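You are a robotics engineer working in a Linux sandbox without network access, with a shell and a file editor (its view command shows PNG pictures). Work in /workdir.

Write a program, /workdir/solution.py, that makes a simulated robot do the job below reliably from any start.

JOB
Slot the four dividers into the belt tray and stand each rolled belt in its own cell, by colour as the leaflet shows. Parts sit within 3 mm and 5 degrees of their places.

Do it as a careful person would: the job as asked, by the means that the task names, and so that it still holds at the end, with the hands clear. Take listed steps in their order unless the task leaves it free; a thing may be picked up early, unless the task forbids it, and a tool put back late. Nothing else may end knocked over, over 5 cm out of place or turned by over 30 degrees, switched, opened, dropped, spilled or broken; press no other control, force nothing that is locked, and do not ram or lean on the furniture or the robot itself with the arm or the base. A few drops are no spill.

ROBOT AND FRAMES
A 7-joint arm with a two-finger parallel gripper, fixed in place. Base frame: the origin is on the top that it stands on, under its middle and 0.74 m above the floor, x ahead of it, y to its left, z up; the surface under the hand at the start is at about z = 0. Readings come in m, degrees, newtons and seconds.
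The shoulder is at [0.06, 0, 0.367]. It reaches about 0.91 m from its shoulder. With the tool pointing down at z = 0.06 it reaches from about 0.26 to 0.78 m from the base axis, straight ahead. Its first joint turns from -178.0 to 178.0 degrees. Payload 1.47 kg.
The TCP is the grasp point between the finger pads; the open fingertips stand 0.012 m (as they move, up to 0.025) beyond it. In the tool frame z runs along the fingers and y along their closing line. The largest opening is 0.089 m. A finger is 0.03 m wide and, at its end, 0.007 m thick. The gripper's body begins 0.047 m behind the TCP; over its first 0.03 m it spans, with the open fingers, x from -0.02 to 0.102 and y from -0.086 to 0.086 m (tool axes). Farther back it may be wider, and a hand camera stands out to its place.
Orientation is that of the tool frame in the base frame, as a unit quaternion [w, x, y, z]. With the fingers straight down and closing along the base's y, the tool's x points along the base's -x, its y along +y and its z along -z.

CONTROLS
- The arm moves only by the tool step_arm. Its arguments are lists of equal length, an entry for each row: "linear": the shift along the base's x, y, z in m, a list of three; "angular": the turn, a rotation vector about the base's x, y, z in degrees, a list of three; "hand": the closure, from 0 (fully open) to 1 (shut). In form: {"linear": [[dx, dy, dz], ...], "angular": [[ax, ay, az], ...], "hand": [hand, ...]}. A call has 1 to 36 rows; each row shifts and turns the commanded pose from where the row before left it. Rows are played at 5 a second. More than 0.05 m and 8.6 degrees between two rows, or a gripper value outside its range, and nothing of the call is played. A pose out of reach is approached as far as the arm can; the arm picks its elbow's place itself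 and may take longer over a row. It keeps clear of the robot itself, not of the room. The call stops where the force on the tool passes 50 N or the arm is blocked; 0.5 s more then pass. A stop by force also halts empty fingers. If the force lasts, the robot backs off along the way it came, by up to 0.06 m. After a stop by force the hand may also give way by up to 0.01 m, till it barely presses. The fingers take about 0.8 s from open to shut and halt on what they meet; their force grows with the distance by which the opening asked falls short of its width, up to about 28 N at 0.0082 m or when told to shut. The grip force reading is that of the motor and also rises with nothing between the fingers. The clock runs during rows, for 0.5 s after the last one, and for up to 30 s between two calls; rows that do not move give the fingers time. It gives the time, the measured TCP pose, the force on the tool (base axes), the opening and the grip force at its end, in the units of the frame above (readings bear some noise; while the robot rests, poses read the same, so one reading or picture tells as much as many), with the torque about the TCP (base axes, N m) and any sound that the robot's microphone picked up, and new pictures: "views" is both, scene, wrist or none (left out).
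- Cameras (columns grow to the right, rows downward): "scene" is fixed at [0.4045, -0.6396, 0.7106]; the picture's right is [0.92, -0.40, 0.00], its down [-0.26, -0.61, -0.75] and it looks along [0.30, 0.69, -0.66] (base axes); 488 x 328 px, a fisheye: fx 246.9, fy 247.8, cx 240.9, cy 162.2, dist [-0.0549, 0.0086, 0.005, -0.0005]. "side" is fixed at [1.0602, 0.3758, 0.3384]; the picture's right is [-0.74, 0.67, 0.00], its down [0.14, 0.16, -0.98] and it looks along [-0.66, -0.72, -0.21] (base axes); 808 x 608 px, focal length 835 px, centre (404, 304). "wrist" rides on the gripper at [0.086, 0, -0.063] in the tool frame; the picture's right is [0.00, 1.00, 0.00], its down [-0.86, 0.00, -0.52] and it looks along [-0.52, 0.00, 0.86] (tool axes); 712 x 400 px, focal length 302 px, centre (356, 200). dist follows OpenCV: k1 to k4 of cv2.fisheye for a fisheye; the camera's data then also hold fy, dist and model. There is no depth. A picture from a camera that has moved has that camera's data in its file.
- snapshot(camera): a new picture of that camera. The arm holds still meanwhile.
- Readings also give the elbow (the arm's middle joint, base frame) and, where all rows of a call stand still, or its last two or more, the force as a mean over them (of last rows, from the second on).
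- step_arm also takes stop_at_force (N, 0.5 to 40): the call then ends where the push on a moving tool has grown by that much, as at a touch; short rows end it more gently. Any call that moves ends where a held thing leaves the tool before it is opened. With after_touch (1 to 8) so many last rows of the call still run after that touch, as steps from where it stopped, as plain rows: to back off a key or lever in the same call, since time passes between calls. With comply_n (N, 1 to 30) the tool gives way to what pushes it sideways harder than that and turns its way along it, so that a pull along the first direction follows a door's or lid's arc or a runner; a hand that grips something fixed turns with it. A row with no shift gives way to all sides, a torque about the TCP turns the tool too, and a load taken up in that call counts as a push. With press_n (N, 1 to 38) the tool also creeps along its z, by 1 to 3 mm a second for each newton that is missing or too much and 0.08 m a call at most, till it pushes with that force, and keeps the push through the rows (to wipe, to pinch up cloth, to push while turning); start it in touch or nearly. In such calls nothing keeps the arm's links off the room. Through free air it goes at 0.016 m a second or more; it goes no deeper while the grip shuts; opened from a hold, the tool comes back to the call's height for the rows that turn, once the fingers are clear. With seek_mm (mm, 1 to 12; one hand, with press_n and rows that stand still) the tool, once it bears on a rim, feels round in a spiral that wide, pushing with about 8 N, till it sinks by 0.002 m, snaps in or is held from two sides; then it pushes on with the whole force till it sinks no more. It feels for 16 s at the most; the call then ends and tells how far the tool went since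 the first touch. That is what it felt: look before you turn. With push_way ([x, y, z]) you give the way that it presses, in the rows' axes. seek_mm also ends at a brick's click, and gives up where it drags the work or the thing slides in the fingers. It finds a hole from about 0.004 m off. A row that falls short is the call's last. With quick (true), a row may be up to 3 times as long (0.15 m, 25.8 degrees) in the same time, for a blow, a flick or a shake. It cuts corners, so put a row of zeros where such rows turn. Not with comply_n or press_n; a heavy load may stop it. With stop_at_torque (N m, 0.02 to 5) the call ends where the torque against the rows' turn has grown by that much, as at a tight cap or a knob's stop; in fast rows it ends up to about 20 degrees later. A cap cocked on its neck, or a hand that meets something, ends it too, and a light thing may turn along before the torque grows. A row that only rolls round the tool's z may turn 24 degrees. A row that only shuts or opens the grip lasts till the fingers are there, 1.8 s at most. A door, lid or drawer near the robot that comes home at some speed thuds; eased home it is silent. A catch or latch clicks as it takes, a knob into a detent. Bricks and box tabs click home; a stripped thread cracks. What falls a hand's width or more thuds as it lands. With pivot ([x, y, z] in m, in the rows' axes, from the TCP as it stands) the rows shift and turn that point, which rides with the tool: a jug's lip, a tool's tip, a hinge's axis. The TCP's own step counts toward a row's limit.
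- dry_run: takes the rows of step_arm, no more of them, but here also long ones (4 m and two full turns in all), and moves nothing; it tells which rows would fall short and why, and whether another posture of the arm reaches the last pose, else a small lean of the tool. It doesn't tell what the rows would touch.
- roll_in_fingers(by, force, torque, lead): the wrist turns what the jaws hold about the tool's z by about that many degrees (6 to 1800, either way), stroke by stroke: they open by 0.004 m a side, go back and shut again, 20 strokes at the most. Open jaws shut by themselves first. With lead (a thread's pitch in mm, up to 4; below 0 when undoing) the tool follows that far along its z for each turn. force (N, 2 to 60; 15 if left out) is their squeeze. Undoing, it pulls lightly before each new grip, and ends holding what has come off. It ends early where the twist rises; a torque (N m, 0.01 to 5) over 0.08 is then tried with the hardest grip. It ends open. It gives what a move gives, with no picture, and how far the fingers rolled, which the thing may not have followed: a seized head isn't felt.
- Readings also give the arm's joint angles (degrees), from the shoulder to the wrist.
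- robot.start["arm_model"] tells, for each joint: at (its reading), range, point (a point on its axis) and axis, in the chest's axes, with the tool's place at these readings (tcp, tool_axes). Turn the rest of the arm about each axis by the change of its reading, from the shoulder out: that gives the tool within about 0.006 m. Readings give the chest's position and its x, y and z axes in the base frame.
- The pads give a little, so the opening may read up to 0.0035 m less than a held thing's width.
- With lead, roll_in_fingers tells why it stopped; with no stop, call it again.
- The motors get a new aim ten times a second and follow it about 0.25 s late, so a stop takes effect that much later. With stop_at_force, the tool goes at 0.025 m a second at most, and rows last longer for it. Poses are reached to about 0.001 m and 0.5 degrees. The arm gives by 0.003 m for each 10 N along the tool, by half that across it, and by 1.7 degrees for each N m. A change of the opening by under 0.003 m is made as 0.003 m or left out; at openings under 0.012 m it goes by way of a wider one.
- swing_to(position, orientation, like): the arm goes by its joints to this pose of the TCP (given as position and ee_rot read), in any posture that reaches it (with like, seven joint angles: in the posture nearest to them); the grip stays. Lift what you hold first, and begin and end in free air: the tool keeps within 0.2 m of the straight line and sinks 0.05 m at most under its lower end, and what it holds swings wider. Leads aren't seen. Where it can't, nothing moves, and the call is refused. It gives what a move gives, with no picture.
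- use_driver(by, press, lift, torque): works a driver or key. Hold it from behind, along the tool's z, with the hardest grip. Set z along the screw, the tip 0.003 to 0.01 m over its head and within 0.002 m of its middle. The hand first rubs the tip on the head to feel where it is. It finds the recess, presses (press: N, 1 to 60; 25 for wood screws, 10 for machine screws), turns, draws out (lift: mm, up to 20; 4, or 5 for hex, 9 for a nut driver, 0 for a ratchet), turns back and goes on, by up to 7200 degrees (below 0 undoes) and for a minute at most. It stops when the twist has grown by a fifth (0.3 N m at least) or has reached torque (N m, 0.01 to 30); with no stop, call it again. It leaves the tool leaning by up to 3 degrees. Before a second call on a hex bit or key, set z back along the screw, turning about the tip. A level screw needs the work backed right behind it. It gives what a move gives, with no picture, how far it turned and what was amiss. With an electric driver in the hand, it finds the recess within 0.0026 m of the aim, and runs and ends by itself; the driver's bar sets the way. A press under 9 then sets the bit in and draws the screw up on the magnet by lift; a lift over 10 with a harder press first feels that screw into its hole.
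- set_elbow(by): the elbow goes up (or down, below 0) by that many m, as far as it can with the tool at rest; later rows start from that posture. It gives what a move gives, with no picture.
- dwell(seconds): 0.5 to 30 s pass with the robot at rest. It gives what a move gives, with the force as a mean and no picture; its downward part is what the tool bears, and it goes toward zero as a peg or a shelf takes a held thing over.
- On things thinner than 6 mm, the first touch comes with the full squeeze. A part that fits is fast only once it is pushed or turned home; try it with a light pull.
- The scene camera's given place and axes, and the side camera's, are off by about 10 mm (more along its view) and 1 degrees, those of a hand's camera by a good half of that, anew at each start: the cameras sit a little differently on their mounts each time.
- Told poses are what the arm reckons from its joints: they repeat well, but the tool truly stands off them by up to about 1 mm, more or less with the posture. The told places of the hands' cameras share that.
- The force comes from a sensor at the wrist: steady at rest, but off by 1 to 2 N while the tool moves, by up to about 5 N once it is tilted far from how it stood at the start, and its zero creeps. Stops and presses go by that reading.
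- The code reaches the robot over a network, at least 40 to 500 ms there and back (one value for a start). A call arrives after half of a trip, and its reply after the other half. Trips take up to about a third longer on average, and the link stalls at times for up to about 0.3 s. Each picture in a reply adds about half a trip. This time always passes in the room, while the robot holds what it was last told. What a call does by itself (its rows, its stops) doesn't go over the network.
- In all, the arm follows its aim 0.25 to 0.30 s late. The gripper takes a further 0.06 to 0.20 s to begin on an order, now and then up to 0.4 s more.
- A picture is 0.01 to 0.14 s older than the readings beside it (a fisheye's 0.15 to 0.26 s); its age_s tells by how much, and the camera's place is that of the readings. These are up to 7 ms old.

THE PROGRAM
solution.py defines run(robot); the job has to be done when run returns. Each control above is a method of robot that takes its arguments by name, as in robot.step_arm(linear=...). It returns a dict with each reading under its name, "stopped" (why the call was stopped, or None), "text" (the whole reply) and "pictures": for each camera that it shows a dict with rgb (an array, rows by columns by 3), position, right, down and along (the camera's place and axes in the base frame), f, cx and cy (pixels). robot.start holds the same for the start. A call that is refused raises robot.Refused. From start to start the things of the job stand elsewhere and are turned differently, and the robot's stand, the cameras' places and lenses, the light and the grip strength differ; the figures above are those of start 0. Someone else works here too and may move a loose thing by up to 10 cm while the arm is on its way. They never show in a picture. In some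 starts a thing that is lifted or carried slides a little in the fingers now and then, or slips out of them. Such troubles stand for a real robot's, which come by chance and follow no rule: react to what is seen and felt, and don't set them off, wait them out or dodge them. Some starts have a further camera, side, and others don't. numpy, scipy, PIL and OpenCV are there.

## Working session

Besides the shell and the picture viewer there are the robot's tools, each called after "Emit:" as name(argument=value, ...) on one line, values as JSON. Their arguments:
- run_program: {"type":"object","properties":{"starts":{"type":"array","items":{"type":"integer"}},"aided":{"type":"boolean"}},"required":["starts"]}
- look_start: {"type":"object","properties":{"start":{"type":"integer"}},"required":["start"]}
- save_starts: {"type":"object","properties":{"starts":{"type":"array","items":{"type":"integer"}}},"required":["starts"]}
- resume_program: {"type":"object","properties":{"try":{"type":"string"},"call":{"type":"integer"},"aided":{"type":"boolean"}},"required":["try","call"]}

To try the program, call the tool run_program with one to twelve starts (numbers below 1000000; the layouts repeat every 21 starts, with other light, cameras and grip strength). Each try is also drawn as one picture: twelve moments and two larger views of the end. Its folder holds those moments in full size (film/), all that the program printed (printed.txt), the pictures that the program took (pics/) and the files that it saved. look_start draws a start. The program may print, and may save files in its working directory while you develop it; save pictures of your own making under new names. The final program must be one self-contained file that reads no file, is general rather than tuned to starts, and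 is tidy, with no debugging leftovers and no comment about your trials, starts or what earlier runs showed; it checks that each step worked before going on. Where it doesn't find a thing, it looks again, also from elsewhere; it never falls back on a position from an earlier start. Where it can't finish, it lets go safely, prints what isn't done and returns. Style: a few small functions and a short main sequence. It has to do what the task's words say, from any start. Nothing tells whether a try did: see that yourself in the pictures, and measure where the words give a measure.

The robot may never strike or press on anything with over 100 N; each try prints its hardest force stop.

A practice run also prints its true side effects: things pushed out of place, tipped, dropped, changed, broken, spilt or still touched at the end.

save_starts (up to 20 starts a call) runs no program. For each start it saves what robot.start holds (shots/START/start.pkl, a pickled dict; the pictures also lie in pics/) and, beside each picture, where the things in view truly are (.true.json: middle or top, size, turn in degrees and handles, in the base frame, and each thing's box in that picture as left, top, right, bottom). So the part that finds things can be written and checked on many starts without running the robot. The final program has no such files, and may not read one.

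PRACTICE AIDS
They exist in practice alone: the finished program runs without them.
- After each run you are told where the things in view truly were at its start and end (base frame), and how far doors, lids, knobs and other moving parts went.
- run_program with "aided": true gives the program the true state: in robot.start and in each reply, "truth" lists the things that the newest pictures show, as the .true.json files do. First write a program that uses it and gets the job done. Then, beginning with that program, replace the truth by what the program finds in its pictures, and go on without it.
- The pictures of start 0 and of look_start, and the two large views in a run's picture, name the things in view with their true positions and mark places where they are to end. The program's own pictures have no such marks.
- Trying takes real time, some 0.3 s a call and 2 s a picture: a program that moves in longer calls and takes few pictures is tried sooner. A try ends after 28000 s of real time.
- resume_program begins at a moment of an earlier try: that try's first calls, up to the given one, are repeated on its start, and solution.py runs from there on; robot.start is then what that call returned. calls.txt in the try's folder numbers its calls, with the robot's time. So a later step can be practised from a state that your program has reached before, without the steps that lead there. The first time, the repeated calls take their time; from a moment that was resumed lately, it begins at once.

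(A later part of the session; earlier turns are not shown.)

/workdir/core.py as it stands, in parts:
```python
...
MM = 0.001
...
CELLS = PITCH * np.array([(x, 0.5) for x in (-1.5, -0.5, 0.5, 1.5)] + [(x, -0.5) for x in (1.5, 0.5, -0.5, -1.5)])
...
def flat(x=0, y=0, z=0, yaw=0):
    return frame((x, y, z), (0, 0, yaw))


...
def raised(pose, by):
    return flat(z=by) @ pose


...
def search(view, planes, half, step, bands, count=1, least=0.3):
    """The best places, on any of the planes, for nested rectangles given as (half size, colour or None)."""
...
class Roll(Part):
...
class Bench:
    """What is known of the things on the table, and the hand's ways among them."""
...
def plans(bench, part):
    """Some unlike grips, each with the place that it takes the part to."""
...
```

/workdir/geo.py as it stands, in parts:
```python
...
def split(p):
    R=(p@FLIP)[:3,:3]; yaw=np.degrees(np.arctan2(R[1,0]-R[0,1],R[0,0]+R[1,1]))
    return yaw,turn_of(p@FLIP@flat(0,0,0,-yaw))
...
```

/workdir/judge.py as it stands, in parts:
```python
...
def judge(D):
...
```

Emit:
run_program(starts=[665,666,667,668,669,670,671,672,673,674,675,676])

```text
start 665: the program ran to its end; ended at 666 s after 382 calls; force stops 0; side effects: none; picture: runs/033_start665/film.png
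truly, at the start (base frame, m): long divider middle [0.395, 0.37, 0.025], turned -90.0 degrees; short divider middle [0.345, 0.56, 0.025], turned 0.0 degrees; short divider middle [0.345, 0.61, 0.025], turned 0.0 degrees; short divider middle [0.345, 0.66, 0.025], turned 0.0 degrees; purple belt roll middle [0.288, 0.165, 0.029], turned -150.0 degrees; brown belt roll middle [0.208, 0.654, 0.029], turned -125.0 degrees; red belt roll middle [0.378, 0.17, 0.029], turned -156.0 degrees; yellow belt roll middle [0.198, 0.131, 0.029], turned -173.0 degrees; blue belt roll middle [0.175, 0.575, 0.029], turned -173.0 degrees; green belt roll middle [0.288, 0.079, 0.029], turned -130.0 degrees; white belt roll middle [0.412, 0.095, 0.029], turned 89.0 degrees; leaflet middle [0.535, 0.37, 0.133], turned -90.0 degrees; belt board middle [0.29, 0.37, 0.01], turned -90.0 degrees; belt tray middle [0.255, 0.37, 0.028], turned -90.0 degrees
truly, at the end (base frame, m): long divider middle [0.255, 0.37, 0.031], turned -90.0 degrees; short divider middle [0.255, 0.439, 0.031], turned 0.0 degrees; short divider middle [0.255, 0.371, 0.031], turned 0.0 degrees; short divider middle [0.255, 0.301, 0.031], turned 0.0 degrees; purple belt roll middle [0.289, 0.474, 0.035], turned -151.0 degrees; brown belt roll middle [0.287, 0.406, 0.035], turned -151.0 degrees; red belt roll middle [0.287, 0.336, 0.035], turned -150.0 degrees; yellow belt roll middle [0.288, 0.267, 0.035], turned -151.0 degrees; blue belt roll middle [0.22, 0.473, 0.035], turned -150.0 degrees; green belt roll middle [0.218, 0.404, 0.035], turned -152.0 degrees; white belt roll middle [0.219, 0.336, 0.035], turned -149.0 degrees; belt tray middle [0.255, 0.37, 0.028], turned -90.0 degrees; belt board middle [0.29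, 0.37, 0.01], turned -90.0 degrees; leaflet middle [0.535, 0.37, 0.133], turned -90.0 degrees
Going on, as the red belt has moved.
Going on, as the yellow belt slipped out.
Going on, as the blue belt slipped out.

start 666: the program ran to its end; ended at 622 s after 373 calls; force stops 0; side effects: none; picture: runs/033_start666/film.png
truly, at the start (base frame, m): long divider middle [0.395, 0.42, 0.025], turned -90.0 degrees; short divider middle [0.345, 0.61, 0.025], turned 0.0 degrees; short divider middle [0.345, 0.66, 0.025], turned 0.0 degrees; short divider middle [0.345, 0.71, 0.025], turned 0.0 degrees; purple belt roll middle [0.288, 0.215, 0.029], turned -150.0 degrees; brown belt roll middle [0.189, 0.694, 0.029], turned 92.0 degrees; red belt roll middle [0.369, 0.233, 0.029], turned -170.0 degrees; yellow belt roll middle [0.198, 0.181, 0.029], turned -173.0 degrees; blue belt roll middle [0.148, 0.616, 0.029], turned -79.0 degrees; green belt roll middle [0.288, 0.129, 0.029], turned -130.0 degrees; white belt roll middle [0.388, 0.106, 0.029], turned -177.0 degrees; belt tray middle [0.255, 0.42, 0.028], turned -90.0 degrees; belt board middle [0.29, 0.42, 0.01], turned -90.0 degrees; leaflet middle [0.543, 0.37, 0.133], turned -92.0 degrees
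truly, at the end (base frame, m): long divider middle [0.255, 0.42, 0.031], turned -90.0 degrees; short divider middle [0.255, 0.489, 0.031], turned 0.0 degrees; short divider middle [0.254, 0.421, 0.031], turned 0.0 degrees; short divider middle [0.254, 0.351, 0.031], turned 0.0 degrees; purple belt roll middle [0.287, 0.525, 0.035], turned -153.0 degrees; brown belt roll middle [0.287, 0.456, 0.035], turned -151.0 degrees; red belt roll middle [0.288, 0.387, 0.035], turned -150.0 degrees; yellow belt roll middle [0.286, 0.317, 0.035], turned -153.0 degrees; blue belt roll middle [0.22, 0.523, 0.035], turned -150.0 degrees; green belt roll middle [0.22, 0.455, 0.035], turned -151.0 degrees; white belt roll middle [0.218, 0.386, 0.035], turned -151.0 degrees; belt tray middle [0.255, 0.42, 0.028], turned -90.0 degrees; belt board middle [0.29, 0.42, 0.01], turned -90.0 degrees; leaflet middle [0.543, 0.37, 0.133], turned -92.0 degrees
Going on, as the yellow belt isn't in its place yet.
Going on, as the fingers didn't get round the green belt.
Going on, as the fingers didn't get round the green belt.
Going on, as the fingers didn't get round the green belt.
Going on, as the fingers didn't get round the green belt.
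Going on, as the fingers didn't get round the green belt.
Going on, as the fingers didn't get round the green belt.

start 667: the program ran to its end; ended at 610 s after 345 calls; force stops 0; side effects: none; picture: runs/033_start667/film.png
truly, at the start (base frame, m): long divider middle [0.395, 0.42, 0.025], turned -90.0 degrees; short divider middle [0.345, 0.61, 0.025], turned 0.0 degrees; short divider middle [0.345, 0.66, 0.025], turned 0.0 degrees; short divider middle [0.345, 0.71, 0.025], turned 0.0 degrees; purple belt roll middle [0.288, 0.215, 0.029], turned -150.0 degrees; brown belt roll middle [0.151, 0.713, 0.029], turned 70.0 degrees; red belt roll middle [0.378, 0.22, 0.029], turned -156.0 degrees; yellow belt roll middle [0.198, 0.181, 0.029], turned -173.0 degrees; blue belt roll middle [0.203, 0.619, 0.029], turned -138.0 degrees; green belt roll middle [0.255, 0.103, 0.029], turned -10.0 degrees; white belt roll middle [0.378, 0.135, 0.029], turned -167.0 degrees; leaflet middle [0.537, 0.371, 0.133], turned -91.0 degrees; belt board middle [0.29, 0.42, 0.01], turned -90.0 degrees; belt tray middle [0.255, 0.42, 0.028], turned -90.0 degrees
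truly, at the end (base frame, m): long divider middle [0.255, 0.421, 0.031], turned -90.0 degrees; short divider middle [0.255, 0.49, 0.031], turned 0.0 degrees; short divider middle [0.255, 0.42, 0.031], turned 0.0 degrees; short divider middle [0.255, 0.352, 0.031], turned 0.0 degrees; purple belt roll middle [0.288, 0.524, 0.035], turned -151.0 degrees; brown belt roll middle [0.289, 0.455, 0.035], turned -151.0 degrees; red belt roll middle [0.288, 0.386, 0.035], turned -150.0 degrees; yellow belt roll middle [0.287, 0.317, 0.035], turned -153.0 degrees; blue belt roll middle [0.219, 0.524, 0.035], turned -150.0 degrees; green belt roll middle [0.219, 0.455, 0.035], turned -153.0 degrees; white belt roll middle [0.219, 0.386, 0.035], turned -151.0 degrees; belt tray middle [0.255, 0.42, 0.028], turned -90.0 degrees; belt board middle [0.29, 0.42, 0.01], turned -90.0 degrees; leaflet middle [0.537, 0.371, 0.133], turned -91.0 degrees
Going on, as the yellow belt isn't in its place yet.

start 668: the program ran to its end; ended at 740 s after 421 calls; force stops 0; side effects: none; picture: runs/033_start668/film.png
truly, at the start (base frame, m): long divider middle [0.395, 0.37, 0.025], turned -90.0 degrees; short divider middle [0.345, 0.56, 0.025], turned 0.0 degrees; short divider middle [0.345, 0.61, 0.025], turned 0.0 degrees; short divider middle [0.345, 0.66, 0.025], turned 0.0 degrees; purple belt roll middle [0.289, 0.182, 0.029], turned -2.0 degrees; brown belt roll middle [0.168, 0.676, 0.029], turned -71.0 degrees; red belt roll middle [0.381, 0.15, 0.029], turned 175.0 degrees; yellow belt roll middle [0.198, 0.131, 0.029], turned -173.0 degrees; blue belt roll middle [0.21, 0.56, 0.029], turned 77.0 degrees; green belt roll middle [0.277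, 0.111, 0.029], turned -14.0 degrees; white belt roll middle [0.388, 0.056, 0.029], turned 21.0 degrees; leaflet middle [0.543, 0.384, 0.133], turned -88.0 degrees; belt board middle [0.29, 0.37, 0.01], turned -90.0 degrees; belt tray middle [0.255, 0.37, 0.028], turned -90.0 degrees
truly, at the end (base frame, m): long divider middle [0.255, 0.37, 0.031], turned -90.0 degrees; short divider middle [0.255, 0.44, 0.031], turned 0.0 degrees; short divider middle [0.255, 0.371, 0.031], turned 0.0 degrees; short divider middle [0.256, 0.302, 0.031], turned 0.0 degrees; purple belt roll middle [0.287, 0.474, 0.035], turned -153.0 degrees; brown belt roll middle [0.288, 0.405, 0.035], turned -151.0 degrees; red belt roll middle [0.287, 0.336, 0.035], turned -151.0 degrees; yellow belt roll middle [0.288, 0.267, 0.035], turned -151.0 degrees; blue belt roll middle [0.22, 0.473, 0.035], turned -152.0 degrees; green belt roll middle [0.219, 0.404, 0.035], turned -152.0 degrees; white belt roll middle [0.22, 0.336, 0.035], turned -151.0 degrees; belt tray middle [0.255, 0.37, 0.028], turned -90.0 degrees; belt board middle [0.29, 0.37, 0.01], turned -90.0 degrees; leaflet middle [0.543, 0.384, 0.133], turned -88.0 degrees
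Going on, as the yellow belt slipped out.
Going on, as the white belt slipped out.
Going on, as the green belt slipped out.

start 669: the program ran to its end; ended at 850 s after 460 calls; force stops 0; side effects: none; picture: runs/033_start669/film.png
truly, at the start (base frame, m): long divider middle [0.42, -0.395, 0.025], turned 180.0 degrees; short divider middle [0.61, -0.345, 0.025], turned -90.0 degrees; short divider middle [0.66, -0.345, 0.025], turned -90.0 degrees; short divider middle [0.71, -0.345, 0.025], turned -90.0 degrees; purple belt roll middle [0.215, -0.288, 0.029], turned 120.0 degrees; brown belt roll middle [0.721, -0.135, 0.026], turned 6.0 degrees; red belt roll middle [0.22, -0.378, 0.029], turned 114.0 degrees; yellow belt roll middle [0.181, -0.198, 0.029], turned 97.0 degrees; blue belt roll middle [0.628, -0.186, 0.029], turned -102.0 degrees; green belt roll middle [0.123, -0.322, 0.029], turned 177.0 degrees; white belt roll middle [0.122, -0.414, 0.029], turned 52.0 degrees; belt tray middle [0.42, -0.255, 0.028], turned 180.0 degrees; belt board middle [0.42, -0.29, 0.01], turned 180.0 degrees; leaflet middle [0.42, -0.535, 0.133], turned 180.0 degrees
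truly, at the end (base frame, m): long divider middle [0.421, -0.256, 0.031], turned 180.0 degrees; short divider middle [0.49, -0.256, 0.031], turned 90.0 degrees; short divider middle [0.421, -0.256, 0.031], turned 90.0 degrees; short divider middle [0.352, -0.255, 0.031], turned -90.0 degrees; purple belt roll middle [0.525, -0.288, 0.035], turned 119.0 degrees; brown belt roll middle [0.456, -0.288, 0.035], turned 117.0 degrees; red belt roll middle [0.387, -0.288, 0.035], turned 119.0 degrees; yellow belt roll middle [0.317, -0.287, 0.035], turned 119.0 degrees; blue belt roll middle [0.525, -0.218, 0.035], turned 119.0 degrees; green belt roll middle [0.455, -0.219, 0.035], turned 119.0 degrees; white belt roll middle [0.387, -0.219, 0.035], turned 118.0 degrees; belt tray middle [0.421, -0.255, 0.028], turned 180.0 degrees; belt board middle [0.42, -0.29, 0.01], turned 180.0 degrees; leaflet middle [0.42, -0.535, 0.133], turned 180.0 degrees
Going on, as the middle short divider slipped out.
Going on, as the brown belt slipped out.
Going on, as the brown belt isn't in its place yet.
Going on, as the yellow belt has moved.
Going on, as the yellow belt slipped out.
Going on, as the yellow belt isn't in its place yet.

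start 670: the program ran to its end; ended at 1030 s after 559 calls; force stops 0; side effects: none; picture: runs/033_start670/film.png
truly, at the start (base frame, m): long divider middle [0.395, 0.37, 0.025], turned -90.0 degrees; short divider middle [0.345, 0.56, 0.025], turned 0.0 degrees; short divider middle [0.345, 0.61, 0.025], turned 0.0 degrees; short divider middle [0.345, 0.66, 0.025], turned 0.0 degrees; purple belt roll middle [0.288, 0.165, 0.029], turned -150.0 degrees; brown belt roll middle [0.165, 0.667, 0.029], turned -56.0 degrees; red belt roll middle [0.378, 0.17, 0.029], turned -156.0 degrees; yellow belt roll middle [0.198, 0.131, 0.029], turned -173.0 degrees; blue belt roll middle [0.203, 0.569, 0.029], turned -138.0 degrees; green belt roll middle [0.273, 0.067, 0.029], turned 131.0 degrees; white belt roll middle [0.378, 0.085, 0.029], turned -168.0 degrees; belt tray middle [0.255, 0.37, 0.028], turned -90.0 degrees; belt board middle [0.29, 0.37, 0.01], turned -90.0 degrees
truly, at the end (base frame, m): long divider middle [0.256, 0.382, 0.031], turned -91.0 degrees; short divider middle [0.257, 0.452, 0.031], turned -1.0 degrees; short divider middle [0.256, 0.382, 0.031], turned -1.0 degrees; short divider middle [0.254, 0.313, 0.031], turned -1.0 degrees; purple belt roll middle [0.291, 0.486, 0.035], turned -153.0 degrees; brown belt roll middle [0.29, 0.416, 0.035], turned -155.0 degrees; red belt roll middle [0.287, 0.347, 0.035], turned -153.0 degrees; yellow belt roll middle [0.287, 0.278, 0.035], turned -153.0 degrees; blue belt roll middle [0.223, 0.487, 0.035], turned -151.0 degrees; green belt roll middle [0.221, 0.416, 0.035], turned -155.0 degrees; white belt roll middle [0.22, 0.349, 0.035], turned -152.0 degrees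; belt tray middle [0.256, 0.382, 0.028], turned -91.0 degrees; belt board middle [0.29, 0.37, 0.01], turned -90.0 degrees; leaflet middle [0.543, 0.356, 0.133], turned -92.0 degrees
Going on, as the left short divider isn't in its place yet.
Going on, as the left short divider isn't in its place yet.
Going on, as the left short divider and the tray aren't to be seen together.
Going on, as the brown belt isn't in its place yet.
Going on, as the brown belt isn't in its place yet.
Going on, as the white belt slipped out.

start 671: the program ran to its end; ended at 840 s after 414 calls; force stops 0; side effects: none; picture: runs/033_start671/film.png
truly, at the start (base frame, m): long divider middle [0.395, 0.42, 0.025], turned -90.0 degrees; short divider middle [0.345, 0.61, 0.025], turned 0.0 degrees; short divider middle [0.345, 0.66, 0.025], turned 0.0 degrees; short divider middle [0.345, 0.71, 0.025], turned 0.0 degrees; purple belt roll middle [0.288, 0.215, 0.029], turned -150.0 degrees; brown belt roll middle [0.175, 0.7, 0.029], turned 172.0 degrees; red belt roll middle [0.378, 0.22, 0.029], turned -156.0 degrees; yellow belt roll middle [0.213, 0.232, 0.029], turned 83.0 degrees; blue belt roll middle [0.163, 0.623, 0.029], turned 157.0 degrees; green belt roll middle [0.288, 0.129, 0.029], turned -130.0 degrees; white belt roll middle [0.38, 0.106, 0.029], turned -168.0 degrees; belt tray middle [0.255, 0.42, 0.028], turned -90.0 degrees; belt board middle [0.29, 0.42, 0.01], turned -90.0 degrees; leaflet middle [0.535, 0.42, 0.133], turned -90.0 degrees
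truly, at the end (base frame, m): long divider middle [0.255, 0.42, 0.031], turned -90.0 degrees; short divider middle [0.255, 0.49, 0.031], turned 0.0 degrees; short divider middle [0.255, 0.421, 0.031], turned 0.0 degrees; short divider middle [0.254, 0.351, 0.031], turned 0.0 degrees; purple belt roll middle [0.288, 0.525, 0.035], turned -153.0 degrees; brown belt roll middle [0.288, 0.454, 0.035], turned -152.0 degrees; red belt roll middle [0.288, 0.385, 0.035], turned -150.0 degrees; yellow belt roll middle [0.287, 0.316, 0.035], turned -151.0 degrees; blue belt roll middle [0.22, 0.523, 0.035], turned -150.0 degrees; green belt roll middle [0.22, 0.455, 0.035], turned -151.0 degrees; white belt roll middle [0.219, 0.385, 0.035], turned -152.0 degrees; belt tray middle [0.255, 0.42, 0.028], turned -90.0 degrees; belt board middle [0.29, 0.42, 0.01], turned -90.0 degrees; leaflet middle [0.535, 0.42, 0.133], turned -90.0 degrees
Going on, as the brown belt slipped out.
Going on, as the brown belt isn't in its place yet.
Going on, as the brown belt isn't in its place yet.
Going on, as the red belt has moved.

start 672: the program ran to its end; ended at 698 s after 405 calls; force stops 0; side effects: none; picture: runs/033_start672/film.png
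truly, at the start (base frame, m): long divider middle [0.42, -0.395, 0.025], turned 180.0 degrees; short divider middle [0.61, -0.345, 0.025], turned -90.0 degrees; short divider middle [0.66, -0.345, 0.025], turned -90.0 degrees; short divider middle [0.71, -0.345, 0.025], turned -90.0 degrees; purple belt roll middle [0.215, -0.288, 0.029], turned 120.0 degrees; brown belt roll middle [0.715, -0.181, 0.029], turned 24.0 degrees; red belt roll middle [0.238, -0.387, 0.029], turned -169.0 degrees; yellow belt roll middle [0.181, -0.198, 0.029], turned 97.0 degrees; blue belt roll middle [0.611, -0.168, 0.029], turned -173.0 degrees; green belt roll middle [0.105, -0.299, 0.029], turned 130.0 degrees; white belt roll middle [0.135, -0.398, 0.029], turned -110.0 degrees; belt tray middle [0.42, -0.255, 0.028], turned 180.0 degrees; belt board middle [0.42, -0.29, 0.01], turned 180.0 degrees; leaflet middle [0.42, -0.535, 0.133], turned 180.0 degrees
truly, at the end (base frame, m): long divider middle [0.42, -0.255, 0.031], turned 180.0 degrees; short divider middle [0.489, -0.256, 0.031], turned 90.0 degrees; short divider middle [0.42, -0.255, 0.031], turned -90.0 degrees; short divider middle [0.351, -0.255, 0.031], turned -90.0 degrees; purple belt roll middle [0.523, -0.289, 0.035], turned 120.0 degrees; brown belt roll middle [0.455, -0.289, 0.035], turned 120.0 degrees; red belt roll middle [0.386, -0.288, 0.035], turned 119.0 degrees; yellow belt roll middle [0.316, -0.288, 0.035], turned 119.0 degrees; blue belt roll middle [0.523, -0.22, 0.035], turned 117.0 degrees; green belt roll middle [0.455, -0.219, 0.035], turned 116.0 degrees; white belt roll middle [0.385, -0.219, 0.035], turned 116.0 degrees; belt tray middle [0.42, -0.255, 0.028], turned 180.0 degrees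; belt board middle [0.42, -0.29, 0.01], turned 180.0 degrees; leaflet middle [0.42, -0.535, 0.133], turned 180.0 degrees
Going on, as the white belt isn't in its place yet.
Going on, as the white belt isn't in its place yet.

start 673: the program ran to its end; ended at 557 s after 328 calls; force stops 0; side effects: none; picture: runs/033_start673/film.png
truly, at the start (base frame, m): long divider middle [0.395, 0.37, 0.025], turned -90.0 degrees; short divider middle [0.345, 0.56, 0.025], turned 0.0 degrees; short divider middle [0.345, 0.61, 0.025], turned 0.0 degrees; short divider middle [0.345, 0.66, 0.025], turned 0.0 degrees; purple belt roll middle [0.282, 0.159, 0.029], turned 121.0 degrees; brown belt roll middle [0.208, 0.654, 0.029], turned -125.0 degrees; red belt roll middle [0.373, 0.155, 0.029], turned 177.0 degrees; yellow belt roll middle [0.198, 0.131, 0.029], turned -173.0 degrees; blue belt roll middle [0.171, 0.569, 0.029], turned -2.0 degrees; green belt roll middle [0.267, 0.07, 0.029], turned -173.0 degrees; white belt roll middle [0.378, 0.085, 0.029], turned -168.0 degrees; belt tray middle [0.255, 0.37, 0.028], turned -90.0 degrees; belt board middle [0.29, 0.37, 0.01], turned -90.0 degrees; leaflet middle [0.535, 0.37, 0.133], turned -90.0 degrees
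truly, at the end (base frame, m): long divider middle [0.255, 0.37, 0.031], turned -90.0 degrees; short divider middle [0.255, 0.439, 0.031], turned 0.0 degrees; short divider middle [0.255, 0.37, 0.031], turned 0.0 degrees; short divider middle [0.255, 0.301, 0.031], turned 0.0 degrees; purple belt roll middle [0.287, 0.473, 0.035], turned -153.0 degrees; brown belt roll middle [0.288, 0.405, 0.035], turned -150.0 degrees; red belt roll middle [0.288, 0.336, 0.035], turned -151.0 degrees; yellow belt roll middle [0.288, 0.267, 0.035], turned -151.0 degrees; blue belt roll middle [0.218, 0.473, 0.035], turned -151.0 degrees; green belt roll middle [0.218, 0.404, 0.035], turned -151.0 degrees; white belt roll middle [0.218, 0.336, 0.035], turned -151.0 degrees; belt tray middle [0.255, 0.37, 0.028], turned -90.0 degrees; belt board middle [0.29, 0.37, 0.01], turned -90.0 degrees; leaflet middle [0.535, 0.37, 0.133], turned -90.0 degrees

start 674: the program ran to its end; ended at 541 s after 334 calls; force stops 0; side effects: none; picture: runs/033_start674/film.png
truly, at the start (base frame, m): long divider middle [0.42, -0.395, 0.025], turned 180.0 degrees; short divider middle [0.61, -0.345, 0.025], turned -90.0 degrees; short divider middle [0.66, -0.345, 0.025], turned -90.0 degrees; short divider middle [0.71, -0.345, 0.025], turned -90.0 degrees; purple belt roll middle [0.215, -0.288, 0.029], turned 120.0 degrees; brown belt roll middle [0.721, -0.132, 0.025], turned -77.0 degrees; red belt roll middle [0.22, -0.378, 0.029], turned 114.0 degrees; yellow belt roll middle [0.181, -0.198, 0.029], turned 97.0 degrees; blue belt roll middle [0.619, -0.203, 0.029], turned 132.0 degrees; green belt roll middle [0.103, -0.248, 0.029], turned 97.0 degrees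; white belt roll middle [0.147, -0.367, 0.029], turned -103.0 degrees; belt tray middle [0.42, -0.255, 0.028], turned 180.0 degrees; belt board middle [0.42, -0.29, 0.01], turned 180.0 degrees
truly, at the end (base frame, m): long divider middle [0.42, -0.255, 0.031], turned -180.0 degrees; short divider middle [0.489, -0.255, 0.031], turned 90.0 degrees; short divider middle [0.42, -0.256, 0.031], turned -90.0 degrees; short divider middle [0.351, -0.256, 0.031], turned -90.0 degrees; purple belt roll middle [0.524, -0.288, 0.035], turned 119.0 degrees; brown belt roll middle [0.455, -0.287, 0.035], turned 120.0 degrees; red belt roll middle [0.386, -0.288, 0.035], turned 120.0 degrees; yellow belt roll middle [0.317, -0.288, 0.035], turned 119.0 degrees; blue belt roll middle [0.524, -0.219, 0.035], turned 120.0 degrees; green belt roll middle [0.455, -0.22, 0.035], turned 116.0 degrees; white belt roll middle [0.386, -0.218, 0.035], turned 119.0 degrees; belt tray middle [0.42, -0.255, 0.028], turned -180.0 degrees; belt board middle [0.42, -0.29, 0.01], turned 180.0 degrees; leaflet middle [0.471, -0.536, 0.133], turned -180.0 degrees

start 675: the program ran to its end; ended at 532 s after 322 calls; force stops 0; side effects: none; picture: runs/033_start675/film.png
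truly, at the start (base frame, m): long divider middle [0.576, 0.018, 0.025], turned -135.0 degrees; short divider middle [0.675, 0.188, 0.025], turned -45.0 degrees; short divider middle [0.711, 0.223, 0.025], turned -45.0 degrees; short divider middle [0.746, 0.258, 0.025], turned -45.0 degrees; purple belt roll middle [0.356, -0.052, 0.029], turned 165.0 degrees; brown belt roll middle [0.601, 0.409, 0.026], turned -124.0 degrees; red belt roll middle [0.423, -0.112, 0.029], turned 159.0 degrees; yellow belt roll middle [0.268, -0.012, 0.029], turned 142.0 degrees; blue belt roll middle [0.581, 0.295, 0.029], turned 177.0 degrees; green belt roll middle [0.295, -0.112, 0.029], turned -175.0 degrees; white belt roll middle [0.366, -0.208, 0.029], turned -92.0 degrees; belt tray middle [0.477, 0.117, 0.028], turned -135.0 degrees; belt board middle [0.502, 0.092, 0.01], turned -135.0 degrees
truly, at the end (base frame, m): long divider middle [0.478, 0.117, 0.031], turned -135.0 degrees; short divider middle [0.527, 0.166, 0.031], turned 135.0 degrees; short divider middle [0.478, 0.117, 0.031], turned 135.0 degrees; short divider middle [0.429, 0.068, 0.031], turned -45.0 degrees; purple belt roll middle [0.573, 0.166, 0.035], turned 162.0 degrees; brown belt roll middle [0.526, 0.118, 0.035], turned 165.0 degrees; red belt roll middle [0.476, 0.069, 0.035], turned 164.0 degrees; yellow belt roll middle [0.428, 0.02, 0.035], turned 164.0 degrees; blue belt roll middle [0.525, 0.216, 0.035], turned 164.0 degrees; green belt roll middle [0.476, 0.167, 0.035], turned 163.0 degrees; white belt roll middle [0.427, 0.118, 0.035], turned 164.0 degrees; belt tray middle [0.477, 0.117, 0.028], turned -135.0 degrees; belt board middle [0.502, 0.092, 0.01], turned -135.0 degrees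; leaflet middle [0.675, -0.081, 0.133], turned -135.0 degrees
Going on, as the purple belt has moved.

start 676: the program ran to its end; ended at 711 s after 350 calls; force stops 0; side effects: none; picture: runs/033_start676/film.png
truly, at the start (base frame, m): long divider middle [0.395, 0.42, 0.025], turned -90.0 degrees; short divider middle [0.345, 0.61, 0.025], turned 0.0 degrees; short divider middle [0.345, 0.66, 0.025], turned 0.0 degrees; short divider middle [0.345, 0.71, 0.025], turned 0.0 degrees; purple belt roll middle [0.306, 0.216, 0.029], turned 132.0 degrees; brown belt roll middle [0.2, 0.729, 0.029], turned -179.0 degrees; red belt roll middle [0.39, 0.237, 0.029], turned 97.0 degrees; yellow belt roll middle [0.198, 0.181, 0.029], turned -173.0 degrees; blue belt roll middle [0.136, 0.616, 0.026], turned 28.0 degrees; green belt roll middle [0.288, 0.129, 0.029], turned -130.0 degrees; white belt roll middle [0.378, 0.135, 0.029], turned -168.0 degrees; belt tray middle [0.255, 0.42, 0.028], turned -90.0 degrees; belt board middle [0.29, 0.42, 0.01], turned -90.0 degrees; leaflet middle [0.543, 0.416, 0.133], turned -92.0 degrees
truly, at the end (base frame, m): long divider middle [0.256, 0.42, 0.031], turned -90.0 degrees; short divider middle [0.256, 0.49, 0.031], turned 0.0 degrees; short divider middle [0.256, 0.421, 0.031], turned 0.0 degrees; short divider middle [0.256, 0.351, 0.031], turned 0.0 degrees; purple belt roll middle [0.289, 0.524, 0.035], turned -150.0 degrees; brown belt roll middle [0.288, 0.456, 0.035], turned -153.0 degrees; red belt roll middle [0.288, 0.385, 0.035], turned -154.0 degrees; yellow belt roll middle [0.288, 0.317, 0.035], turned -151.0 degrees; blue belt roll middle [0.218, 0.523, 0.035],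 turned -151.0 degrees; green belt roll middle [0.221, 0.454, 0.035], turned -150.0 degrees; white belt roll middle [0.219, 0.385, 0.035], turned -151.0 degrees; belt tray middle [0.255, 0.42, 0.028], turned -90.0 degrees; belt board middle [0.29, 0.42, 0.01], turned -90.0 degrees; leaflet middle [0.543, 0.416, 0.133], turned -92.0 degrees
Going on, as the brown belt isn't in its place yet.
```

```bash
cd /workdir && cat > judge5.py <<'E'
import io,contextlib
with contextlib.redirect_stdout(io.StringIO()): from judge import judge
D={665:"255 370 -90|255 370 -90|255 439 0|255 371 0|255 301 0|289 474 -151|287 406 -151|287 336 -150|288 267 -151|220 473 -150|218 404 -152|219 336 -149",
666:"255 420 -90|255 420 -90|255 489 0|254 421 0|254 351 0|287 525 -153|287 456 -151|288 387 -150|286 317 -153|220 523 -150|220 455 -151|218 386 -151",
667:"255 420 -90|255 421 -90|255 490 0|255 420 0|255 352 0|288 524 -151|289 455 -151|288 386 -150|287 317 -153|219 524 -150|219 455 -153|219 386 -151",
668:"255 370 -90|255 370 -90|255 440 0|255 371 0|256 302 0|287 474 -153|288 405 -151|287 336 -151|288 267 -151|220 473 -152|219 404 -152|220 336 -151",
669:"421 -255 180|421 -256 180|490 -256 90|421 -256 90|352 -255 -90|525 -288 119|456 -288 117|387 -288 119|317 -287 119|525 -218 119|455 -219 119|387 -219 118",
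670:"256 382 -91|256 382 -91|257 452 -1|256 382 -1|254 313 -1|291 486 -153|290 416 -155|287 347 -153|287 278 -153|223 487 -151|221 416 -155|220 349 -152",
671:"255 420 -90|255 420 -90|255 490 0|255 421 0|254 351 0|288 525 -153|288 454 -152|288 385 -150|287 316 -151|220 523 -150|220 455 -151|219 385 -152",
672:"420 -255 180|420 -255 180|489 -256 90|420 -255 -90|351 -255 -90|523 -289 120|455 -289 120|386 -288 119|316 -288 119|523 -220 117|455 -219 116|385 -219 116",
673:"255 370 -90|255 370 -90|255 439 0|255 370 0|255 301 0|287 473 -153|288 405 -150|288 336 -151|288 267 -151|218 473 -151|218 404 -151|218 336 -151",
674:"420 -255 180|420 -255 180|489 -255 90|420 -256 -90|351 -256 -90|524 -288 119|455 -287 120|386 -288 120|317 -288 119|524 -219 120|455 -220 116|386 -218 119",
675:"477 117 -135|478 117 -135|527 166 135|478 117 135|429 68 -45|573 166 162|526 118 165|476 69 164|428 20 164|525 216 164|476 167 163|427 118 164",
676:"255 420 -90|256 420 -90|256 490 0|256 421 0|256 351 0|289 524 -150|288 456 -153|288 385 -154|288 317 -151|218 523 -151|221 454 -150|219 385 -151"}
judge(D)
E
python3 judge5.py; ls runs/033_start666 runs/033_start666/pics | head -20; ls runs/033_start666/pics | wc -l; tail -40 runs/033_start666/calls.txt | cut -c1-150
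```

```text
665 div 1.0 mm  roll axis 2.1 mm  roll box-centre 2.9 mm  turn 2
666 div 1.4 mm  roll axis 2.2 mm  roll box-centre 3.5 mm  turn 2
667 div 1.0 mm  roll axis 2.1 mm  roll box-centre 2.5 mm  turn 2
668 div 1.4 mm  roll axis 2.1 mm  roll box-centre 2.5 mm  turn 2
669 div 1.0 mm  roll axis 1.3 mm  roll box-centre 2.5 mm  turn 2
670 div 1.0 mm  roll axis 2.5 mm  roll box-centre 2.9 mm  turn 3
671 div 1.0 mm  roll axis 2.1 mm  roll box-centre 2.5 mm  turn 2
672 div 1.0 mm  roll axis 2.1 mm  roll box-centre 1.6 mm  turn 3
673 div 0.0 mm  roll axis 1.3 mm  roll box-centre 2.5 mm  turn 2
674 div 1.0 mm  roll axis 2.1 mm  roll box-centre 2.5 mm  turn 3
675 div 1.2 mm  roll axis 2.3 mm  roll box-centre 1.6 mm  turn 2
676 div 1.4 mm  roll axis 2.8 mm  roll box-centre 2.5 mm  turn 3
mean axis offset [-0.73  0.83] sd [0.61 0.75]
runs/033_start666:
calls.txt
film
film.png
pics
printed.txt
solution.py

runs/033_start666/pics:
000_scene.json
000_scene.png
000_side.json
000_side.png
000_wrist.json
000_wrist.png
002_wrist.json
002_wrist.png
006_wrist.json
006_wrist.png
010_wrist.json
160
334 565.5 s dry_run
335 567.0 s step_arm
336 567.9 s step_arm
337 569.7 s step_arm
338 569.9 s dry_run
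339 571.3 s step_arm
340 572.3 s step_arm
341 575.8 s step_arm
342 576.1 s dry_run
343 577.5 s step_arm
344 578.4 s step_arm
345 581.6 s step_arm
346 581.8 s dry_run
347 583.4 s step_arm
348 584.3 s step_arm
349 587.3 s step_arm
350 587.6 s dry_run
351 588.9 s step_arm
352 589.8 s step_arm
353 593.0 s step_arm
354 593.2 s dry_run
355 594.6 s step_arm
356 595.6 s step_arm
357 598.7 s step_arm
358 598.9 s dry_run
359 600.2 s step_arm
360 601.2 s step_arm
361 604.1 s step_arm
362 604.4 s dry_run
363 608.8 s step_arm
364 609.7 s step_arm
365 610.7 s step_arm
366 610.9 s dry_run
367 614.9 s step_arm
368 615.8 s step_arm
369 617.5 s step_arm
370 617.7 s dry_run
371 619.2 s step_arm
372 620.1 s step_arm
373 621.8 s step_arm
```

View /workdir/runs/033_start666/film.png

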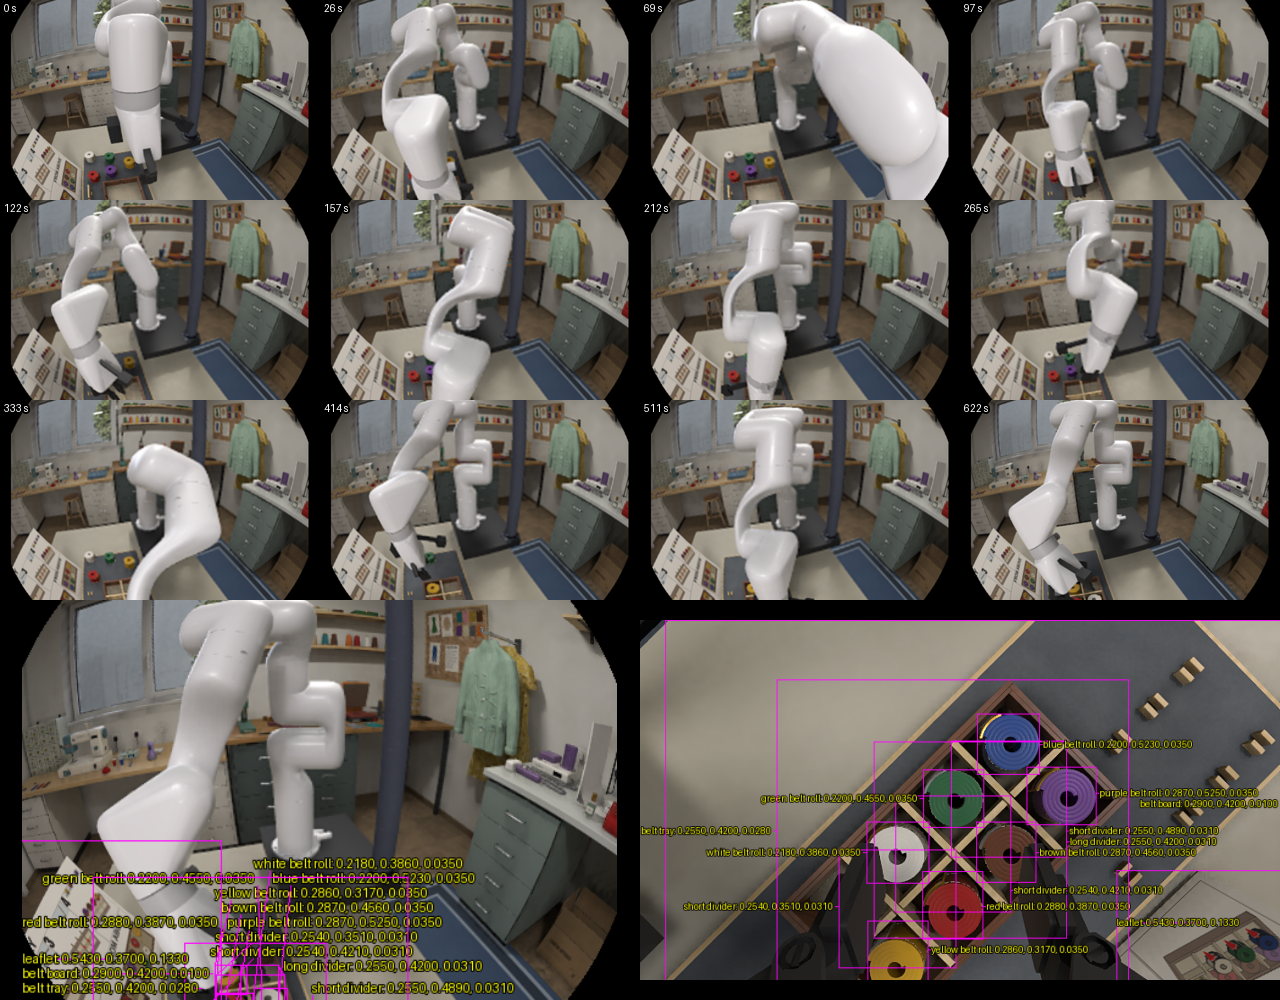

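```bash
cd /workdir && grep -h "  tray " runs/032_start70*/trace.txt | python3 -c "
import sys,re,numpy as np
z=np.array([float(re.search(r'\[(\S+) (\S+) (\S+)',l).group(3)) for l in sys.stdin])
print(len(z),np.percentile(z,[0,2,10,25,50,75,90,98,100]))"
for s in 700 701 702 703 704 705; do grep "  tray " runs/032_start$s/trace.txt | sed 's/.*\[//' | awk '{printf "%s ",$3}'; echo; done; cat off.py | head -70; cat runs/033_start666/pics/002_wrist.json
```

```text
179 [-0.5   -0.3   -0.2   -0.1    0.1    0.3    0.5    0.744  0.8  ]
-0.1 -0.2 0.1 0.0 -0.0 -0.0 -0.0 -0.1 -0.3 0.0 -0.2 0.1 0.2 0.0 0.0 0.0 0.1 -0.2 -0.2 -0.1 -0.2 -0.3 -0.3 -0.0 0.1 0.4 0.4 0.1 -0.1 -0.0 -0.2 
-0.1 0.1 0.1 0.1 0.2 0.1 0.2 0.6 0.3 0.1 0.8 0.5 0.7 0.5 0.4 -0.0 0.6 0.4 0.4 0.2 0.2 0.4 0.3 0.7 0.2 0.7 0.3 0.1 
0.0 -0.2 0.3 0.2 0.0 0.2 0.3 0.4 0.2 0.0 0.1 0.0 0.4 0.5 -0.1 0.1 0.5 0.2 0.4 -0.1 -0.2 -0.2 -0.2 -0.0 0.2 0.4 0.3 0.0 0.3 0.1 0.2 0.0 
-0.3 -0.1 0.0 -0.2 -0.0 -0.1 -0.1 0.2 0.0 -0.0 -0.1 -0.2 -0.2 -0.1 0.0 0.1 0.2 -0.1 -0.5 -0.1 0.0 -0.1 -0.3 -0.2 -0.3 -0.5 -0.1 -0.3 
0.0 -0.1 0.3 0.0 0.0 0.2 0.4 0.4 0.3 0.4 0.1 0.4 0.2 0.1 0.5 0.5 0.0 0.1 -0.3 0.4 0.3 -0.1 -0.0 0.1 -0.1 -0.1 -0.3 -0.2 0.1 
0.1 0.2 0.0 -0.2 -0.1 0.4 0.1 0.6 0.6 0.5 0.4 0.1 0.0 0.1 0.1 0.3 0.3 0.1 0.1 0.4 0.3 0.6 0.8 -0.2 0.8 0.8 0.5 0.4 0.3 0.4 0.2 
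import pickle,sys,time
from core import *
from PIL import Image
np.set_printoptions(suppress=True,precision=2,linewidth=200)
def tagged(run):
    log=pickle.load(open(f'/workdir/runs/{run}/log.pkl','rb'))
    truth={}
    for n,k,r in log:
        for t in r.get('truth',[]): truth[t['name'] if t['name']!='short divider' else 's%.2f%.2f'%tuple(t['centre'][:2])]=t
    return [(r['tag'],r) for n,k,r in log if r.get('tag')],truth
def draw(view,items,scale=1):
    im=view.rgb.copy(); im[view.free==0]=im[view.free==0]*0.6+[0,0,100]
    im=cv2.resize(im.clip(0,255).astype(np.uint8),None,fx=scale,fy=scale,interpolation=cv2.INTER_CUBIC)
    for shape,pose in items:
        e=shape(apply(inv(pose),view.pose[:3,3]))
        for u in (view.pixels(apply(pose,e.at))+0.5)*scale-0.5:
            if abs(u).max()<1e4: cv2.circle(im,tuple(np.round(u).astype(int)),0 if scale<2 else 1,(0,255,0),-1)
    return im
def sheet(ims,n,name='a'):
    ims=list(ims)
    while len(ims)%n: ims.append(0*ims[0])
    Image.fromarray(np.vstack([np.hstack(ims[i:i+n]) for i in range(0,len(ims),n)])).save(f'/workdir/v/{name}.png')
def err(pose,t):
    return np.r_[(pose[:2,3]-t['centre'][:2])*1000,wrap(2*(yaw_of(pose)-t['yaw']))/2]
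import re,glob,os
def load(run):
    log=pickle.load(open(f'/workdir/runs/{run}/log.pkl','rb'))
    m=[l for l in open(f'/workdir/runs/{run}/trace.txt') if ' calibrate [' in l]
    M=frame()
    if m:
        a,b=[np.array(x.split(),float) for x in re.findall(r'\[([^\]]*)\]',m[-1])[1:3]]; M=frame(a*MM,b)
    return log,M
def thing(r,name): return [t for t in r['truth'] if name in t['name']]
def roll_pose(t): return flat(*t['centre'][:2],round(t['centre'][2]+0.0172,3),t['yaw'])@flat(-0.002,0.0008)
def crop(v,items,point,half=70,scale=3):
    im=draw(v,items,scale); u=(v.pixels(point)*scale).astype(int); h=half*scale
    im=cv2.copyMakeBorder(im,h,h,h,h,0); u=u.clip(0,np.array([712,400])*scale)
    return im[u[1]:u[1]+2*h,u[0]:u[0]+2*h]
def bench_at(run,call):
    """The bench as saved at or before that call, with the log."""
    log,M=load(run); St=pickle.load(open(f'/workdir/runs/{run}/states.pkl','rb')); d=dict(St[max(k for k in St if k<=call)])
    b=Bench(None); b.parts+=[Roll(n,cell) for n,cell in zip(['purple','brown','red','yellow',None,'white','green','blue'],CELLS) if n]
    for p,(n,pose,astray) in zip(b.parts,d.pop('parts')): p.pose,p.astray=pose,astray
    b.__dict__.update(d); b.views=lambda *ids:[View(log[i][2],d['mount']) for i in ids]; b.log=log
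    b.part=lambda key:[p for p in b.parts if key in p.name][0]
    return b
def case(f):
    c=pickle.load(open(f,'rb')); d=dict(c['state'])
    b=Bench(None); b.parts+=[Roll(n,cell) for n,cell in zip(['purple','brown','red','yellow',None,'white','green','blue'],CELLS) if n]
    for p,(n,pose,astray) in zip(b.parts,d.pop('parts')): p.pose,p.astray=pose,astray
    b.__dict__.update(d); part=[p for p in b.parts if p.name==c['name']][0]
    ts=c['truth']
    if 'short' in c['name']: ts=[min(ts,key=lambda t:np.linalg.norm(t['centre']-part.pose[:3,3]) + 9*any(q is not part and q.pose is not None and np.linalg.norm(t['centre']-q.middle(q.pose)[:3,3])<0.005 for q in b.parts))]
    return b,part,[View(r,d['mount']) for r in c['replies']],ts[-1]
{"position": [0.1944, 0.4836, 0.4949], "right": [0.9631, -0.2691, 0.0032], "down": [-0.268, -0.9576, 0.1055], "along": [-0.0254, -0.1025, -0.9944], "f": 302.2, "cx": 356.0, "cy": 200.0, "age_s": 0.022}
```

View /workdir/runs/033_start670/film.png

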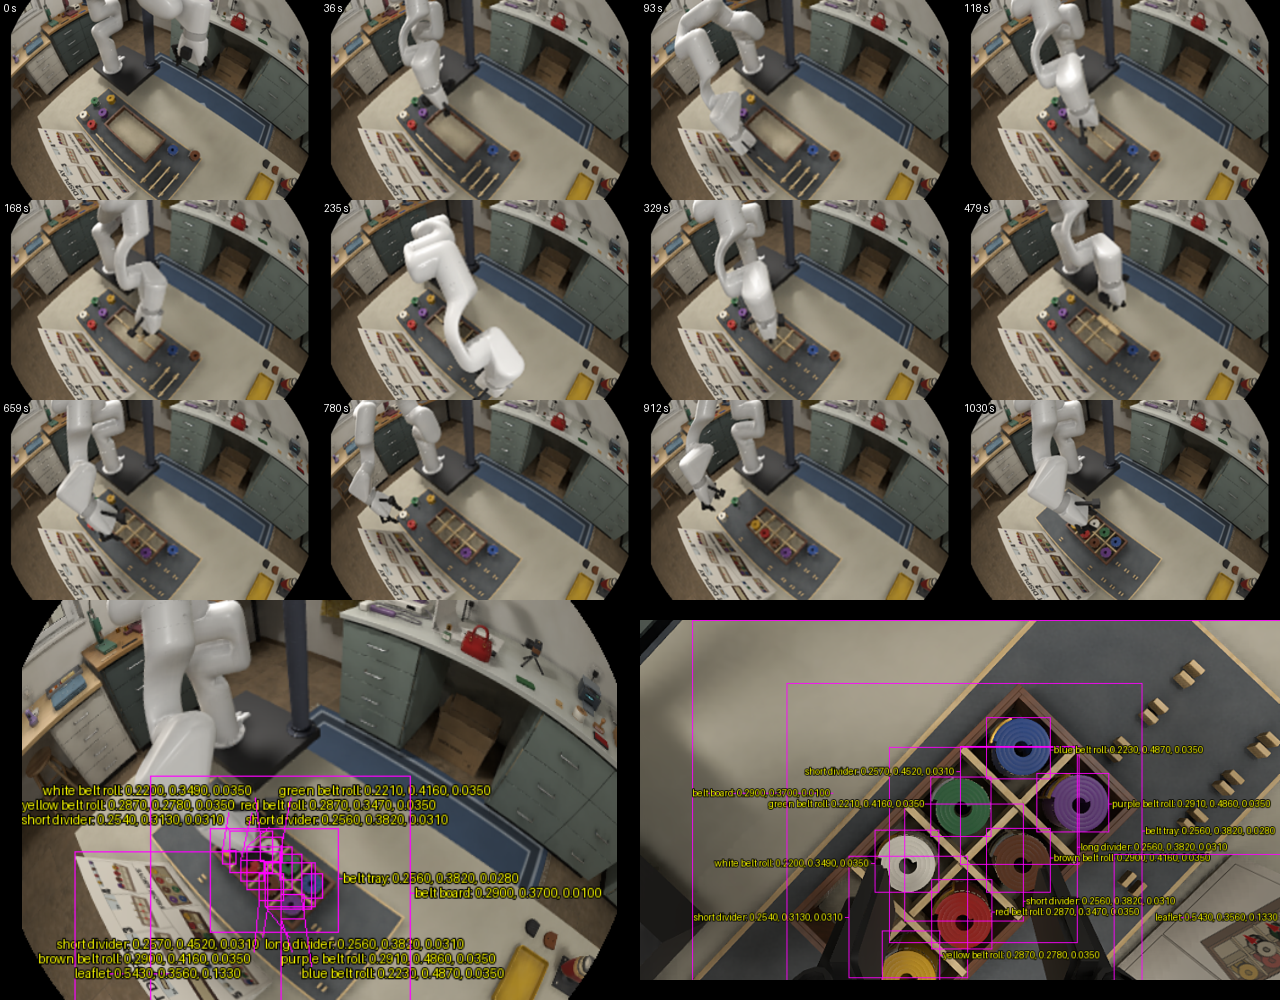

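```bash
cd /workdir && cat > t80.py <<'E'
from off import *
b=Bench(None); b.parts+=[Roll(n,cell) for n,cell in zip(['purple','brown','red','yellow',None,'white','green','blue'],CELLS) if n]
T=flat(.255,.42,0,-90); b.board=T@flat(y=.035)
for tz,dz in ((0,0),(0.7,0),(0.9,0),(1.5,0),(0,0.9),(0,1.5)):
    b.tray=raised(T,tz*MM)
    for p in b.parts: p.pose=raised(T@p.seats[0],dz*MM*isinstance(p,Divider))
    g=b.parts[-2]; g.pose=g.pose@flat(0.002,0.001)
    t=time.time(); o=plans(b,g); print(tz,dz,g.name,len(o),[round(x.cost,2) for x,_ in o],round(time.time()-t,1))
E
OMP_NUM_THREADS=1 python3 t80.py
python3 - <<'E'
import glob,cv2,numpy as np,re
fs=sorted(glob.glob('/workdir/runs/033_start670/pics/*_wrist.png'))
print([int(f.split('/')[-1][:3]) for f in fs][:70])
sel=[f for f in fs if 55<=int(f.split('/')[-1][:3])<=175]
ims=[]
for f in sel[:30]:
    im=cv2.resize(cv2.imread(f),(356,200),interpolation=cv2.INTER_AREA); cv2.putText(im,f.split('/')[-1][:3],(4,16),0,0.6,(0,255,255),2); ims.append(im)
while len(ims)%5: ims.append(0*ims[0])
cv2.imwrite('/workdir/v/s670.png',np.vstack([np.hstack(ims[i:i+5]) for i in range(0,len(ims),5)]))
E
```

```text
0 0 green belt 4 [np.float64(2.88), np.float64(3.18), np.float64(3.43), np.float64(3.63)] 0.7
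0.7 0 green belt 4 [np.float64(2.88), np.float64(3.18), np.float64(3.43), np.float64(3.63)] 0.7
0.9 0 green belt 4 [np.float64(2.88), np.float64(3.18), np.float64(3.43), np.float64(3.63)] 0.7
1.5 0 green belt 4 [np.float64(2.88), np.float64(3.18), np.float64(3.43), np.float64(3.63)] 0.7
0 0.9 green belt 2 [np.float64(4.03), np.float64(4.03)] 0.6
0 1.5 green belt 2 [np.float64(4.03), np.float64(4.03)] 0.6
[0, 2, 6, 12, 16, 21, 26, 32, 39, 45, 53, 56, 64, 68, 73, 78, 87, 95, 97, 106, 109, 119, 125, 129, 137, 140, 148, 152, 157, 164, 167, 173, 178, 182, 187, 190, 195, 199, 205, 209, 213, 218, 236, 239, 244, 248, 269, 272, 276, 280, 291, 293, 295, 297, 307, 310, 315, 322, 324, 334, 338, 342, 347, 351, 359, 365, 370, 376, 383, 389]
```

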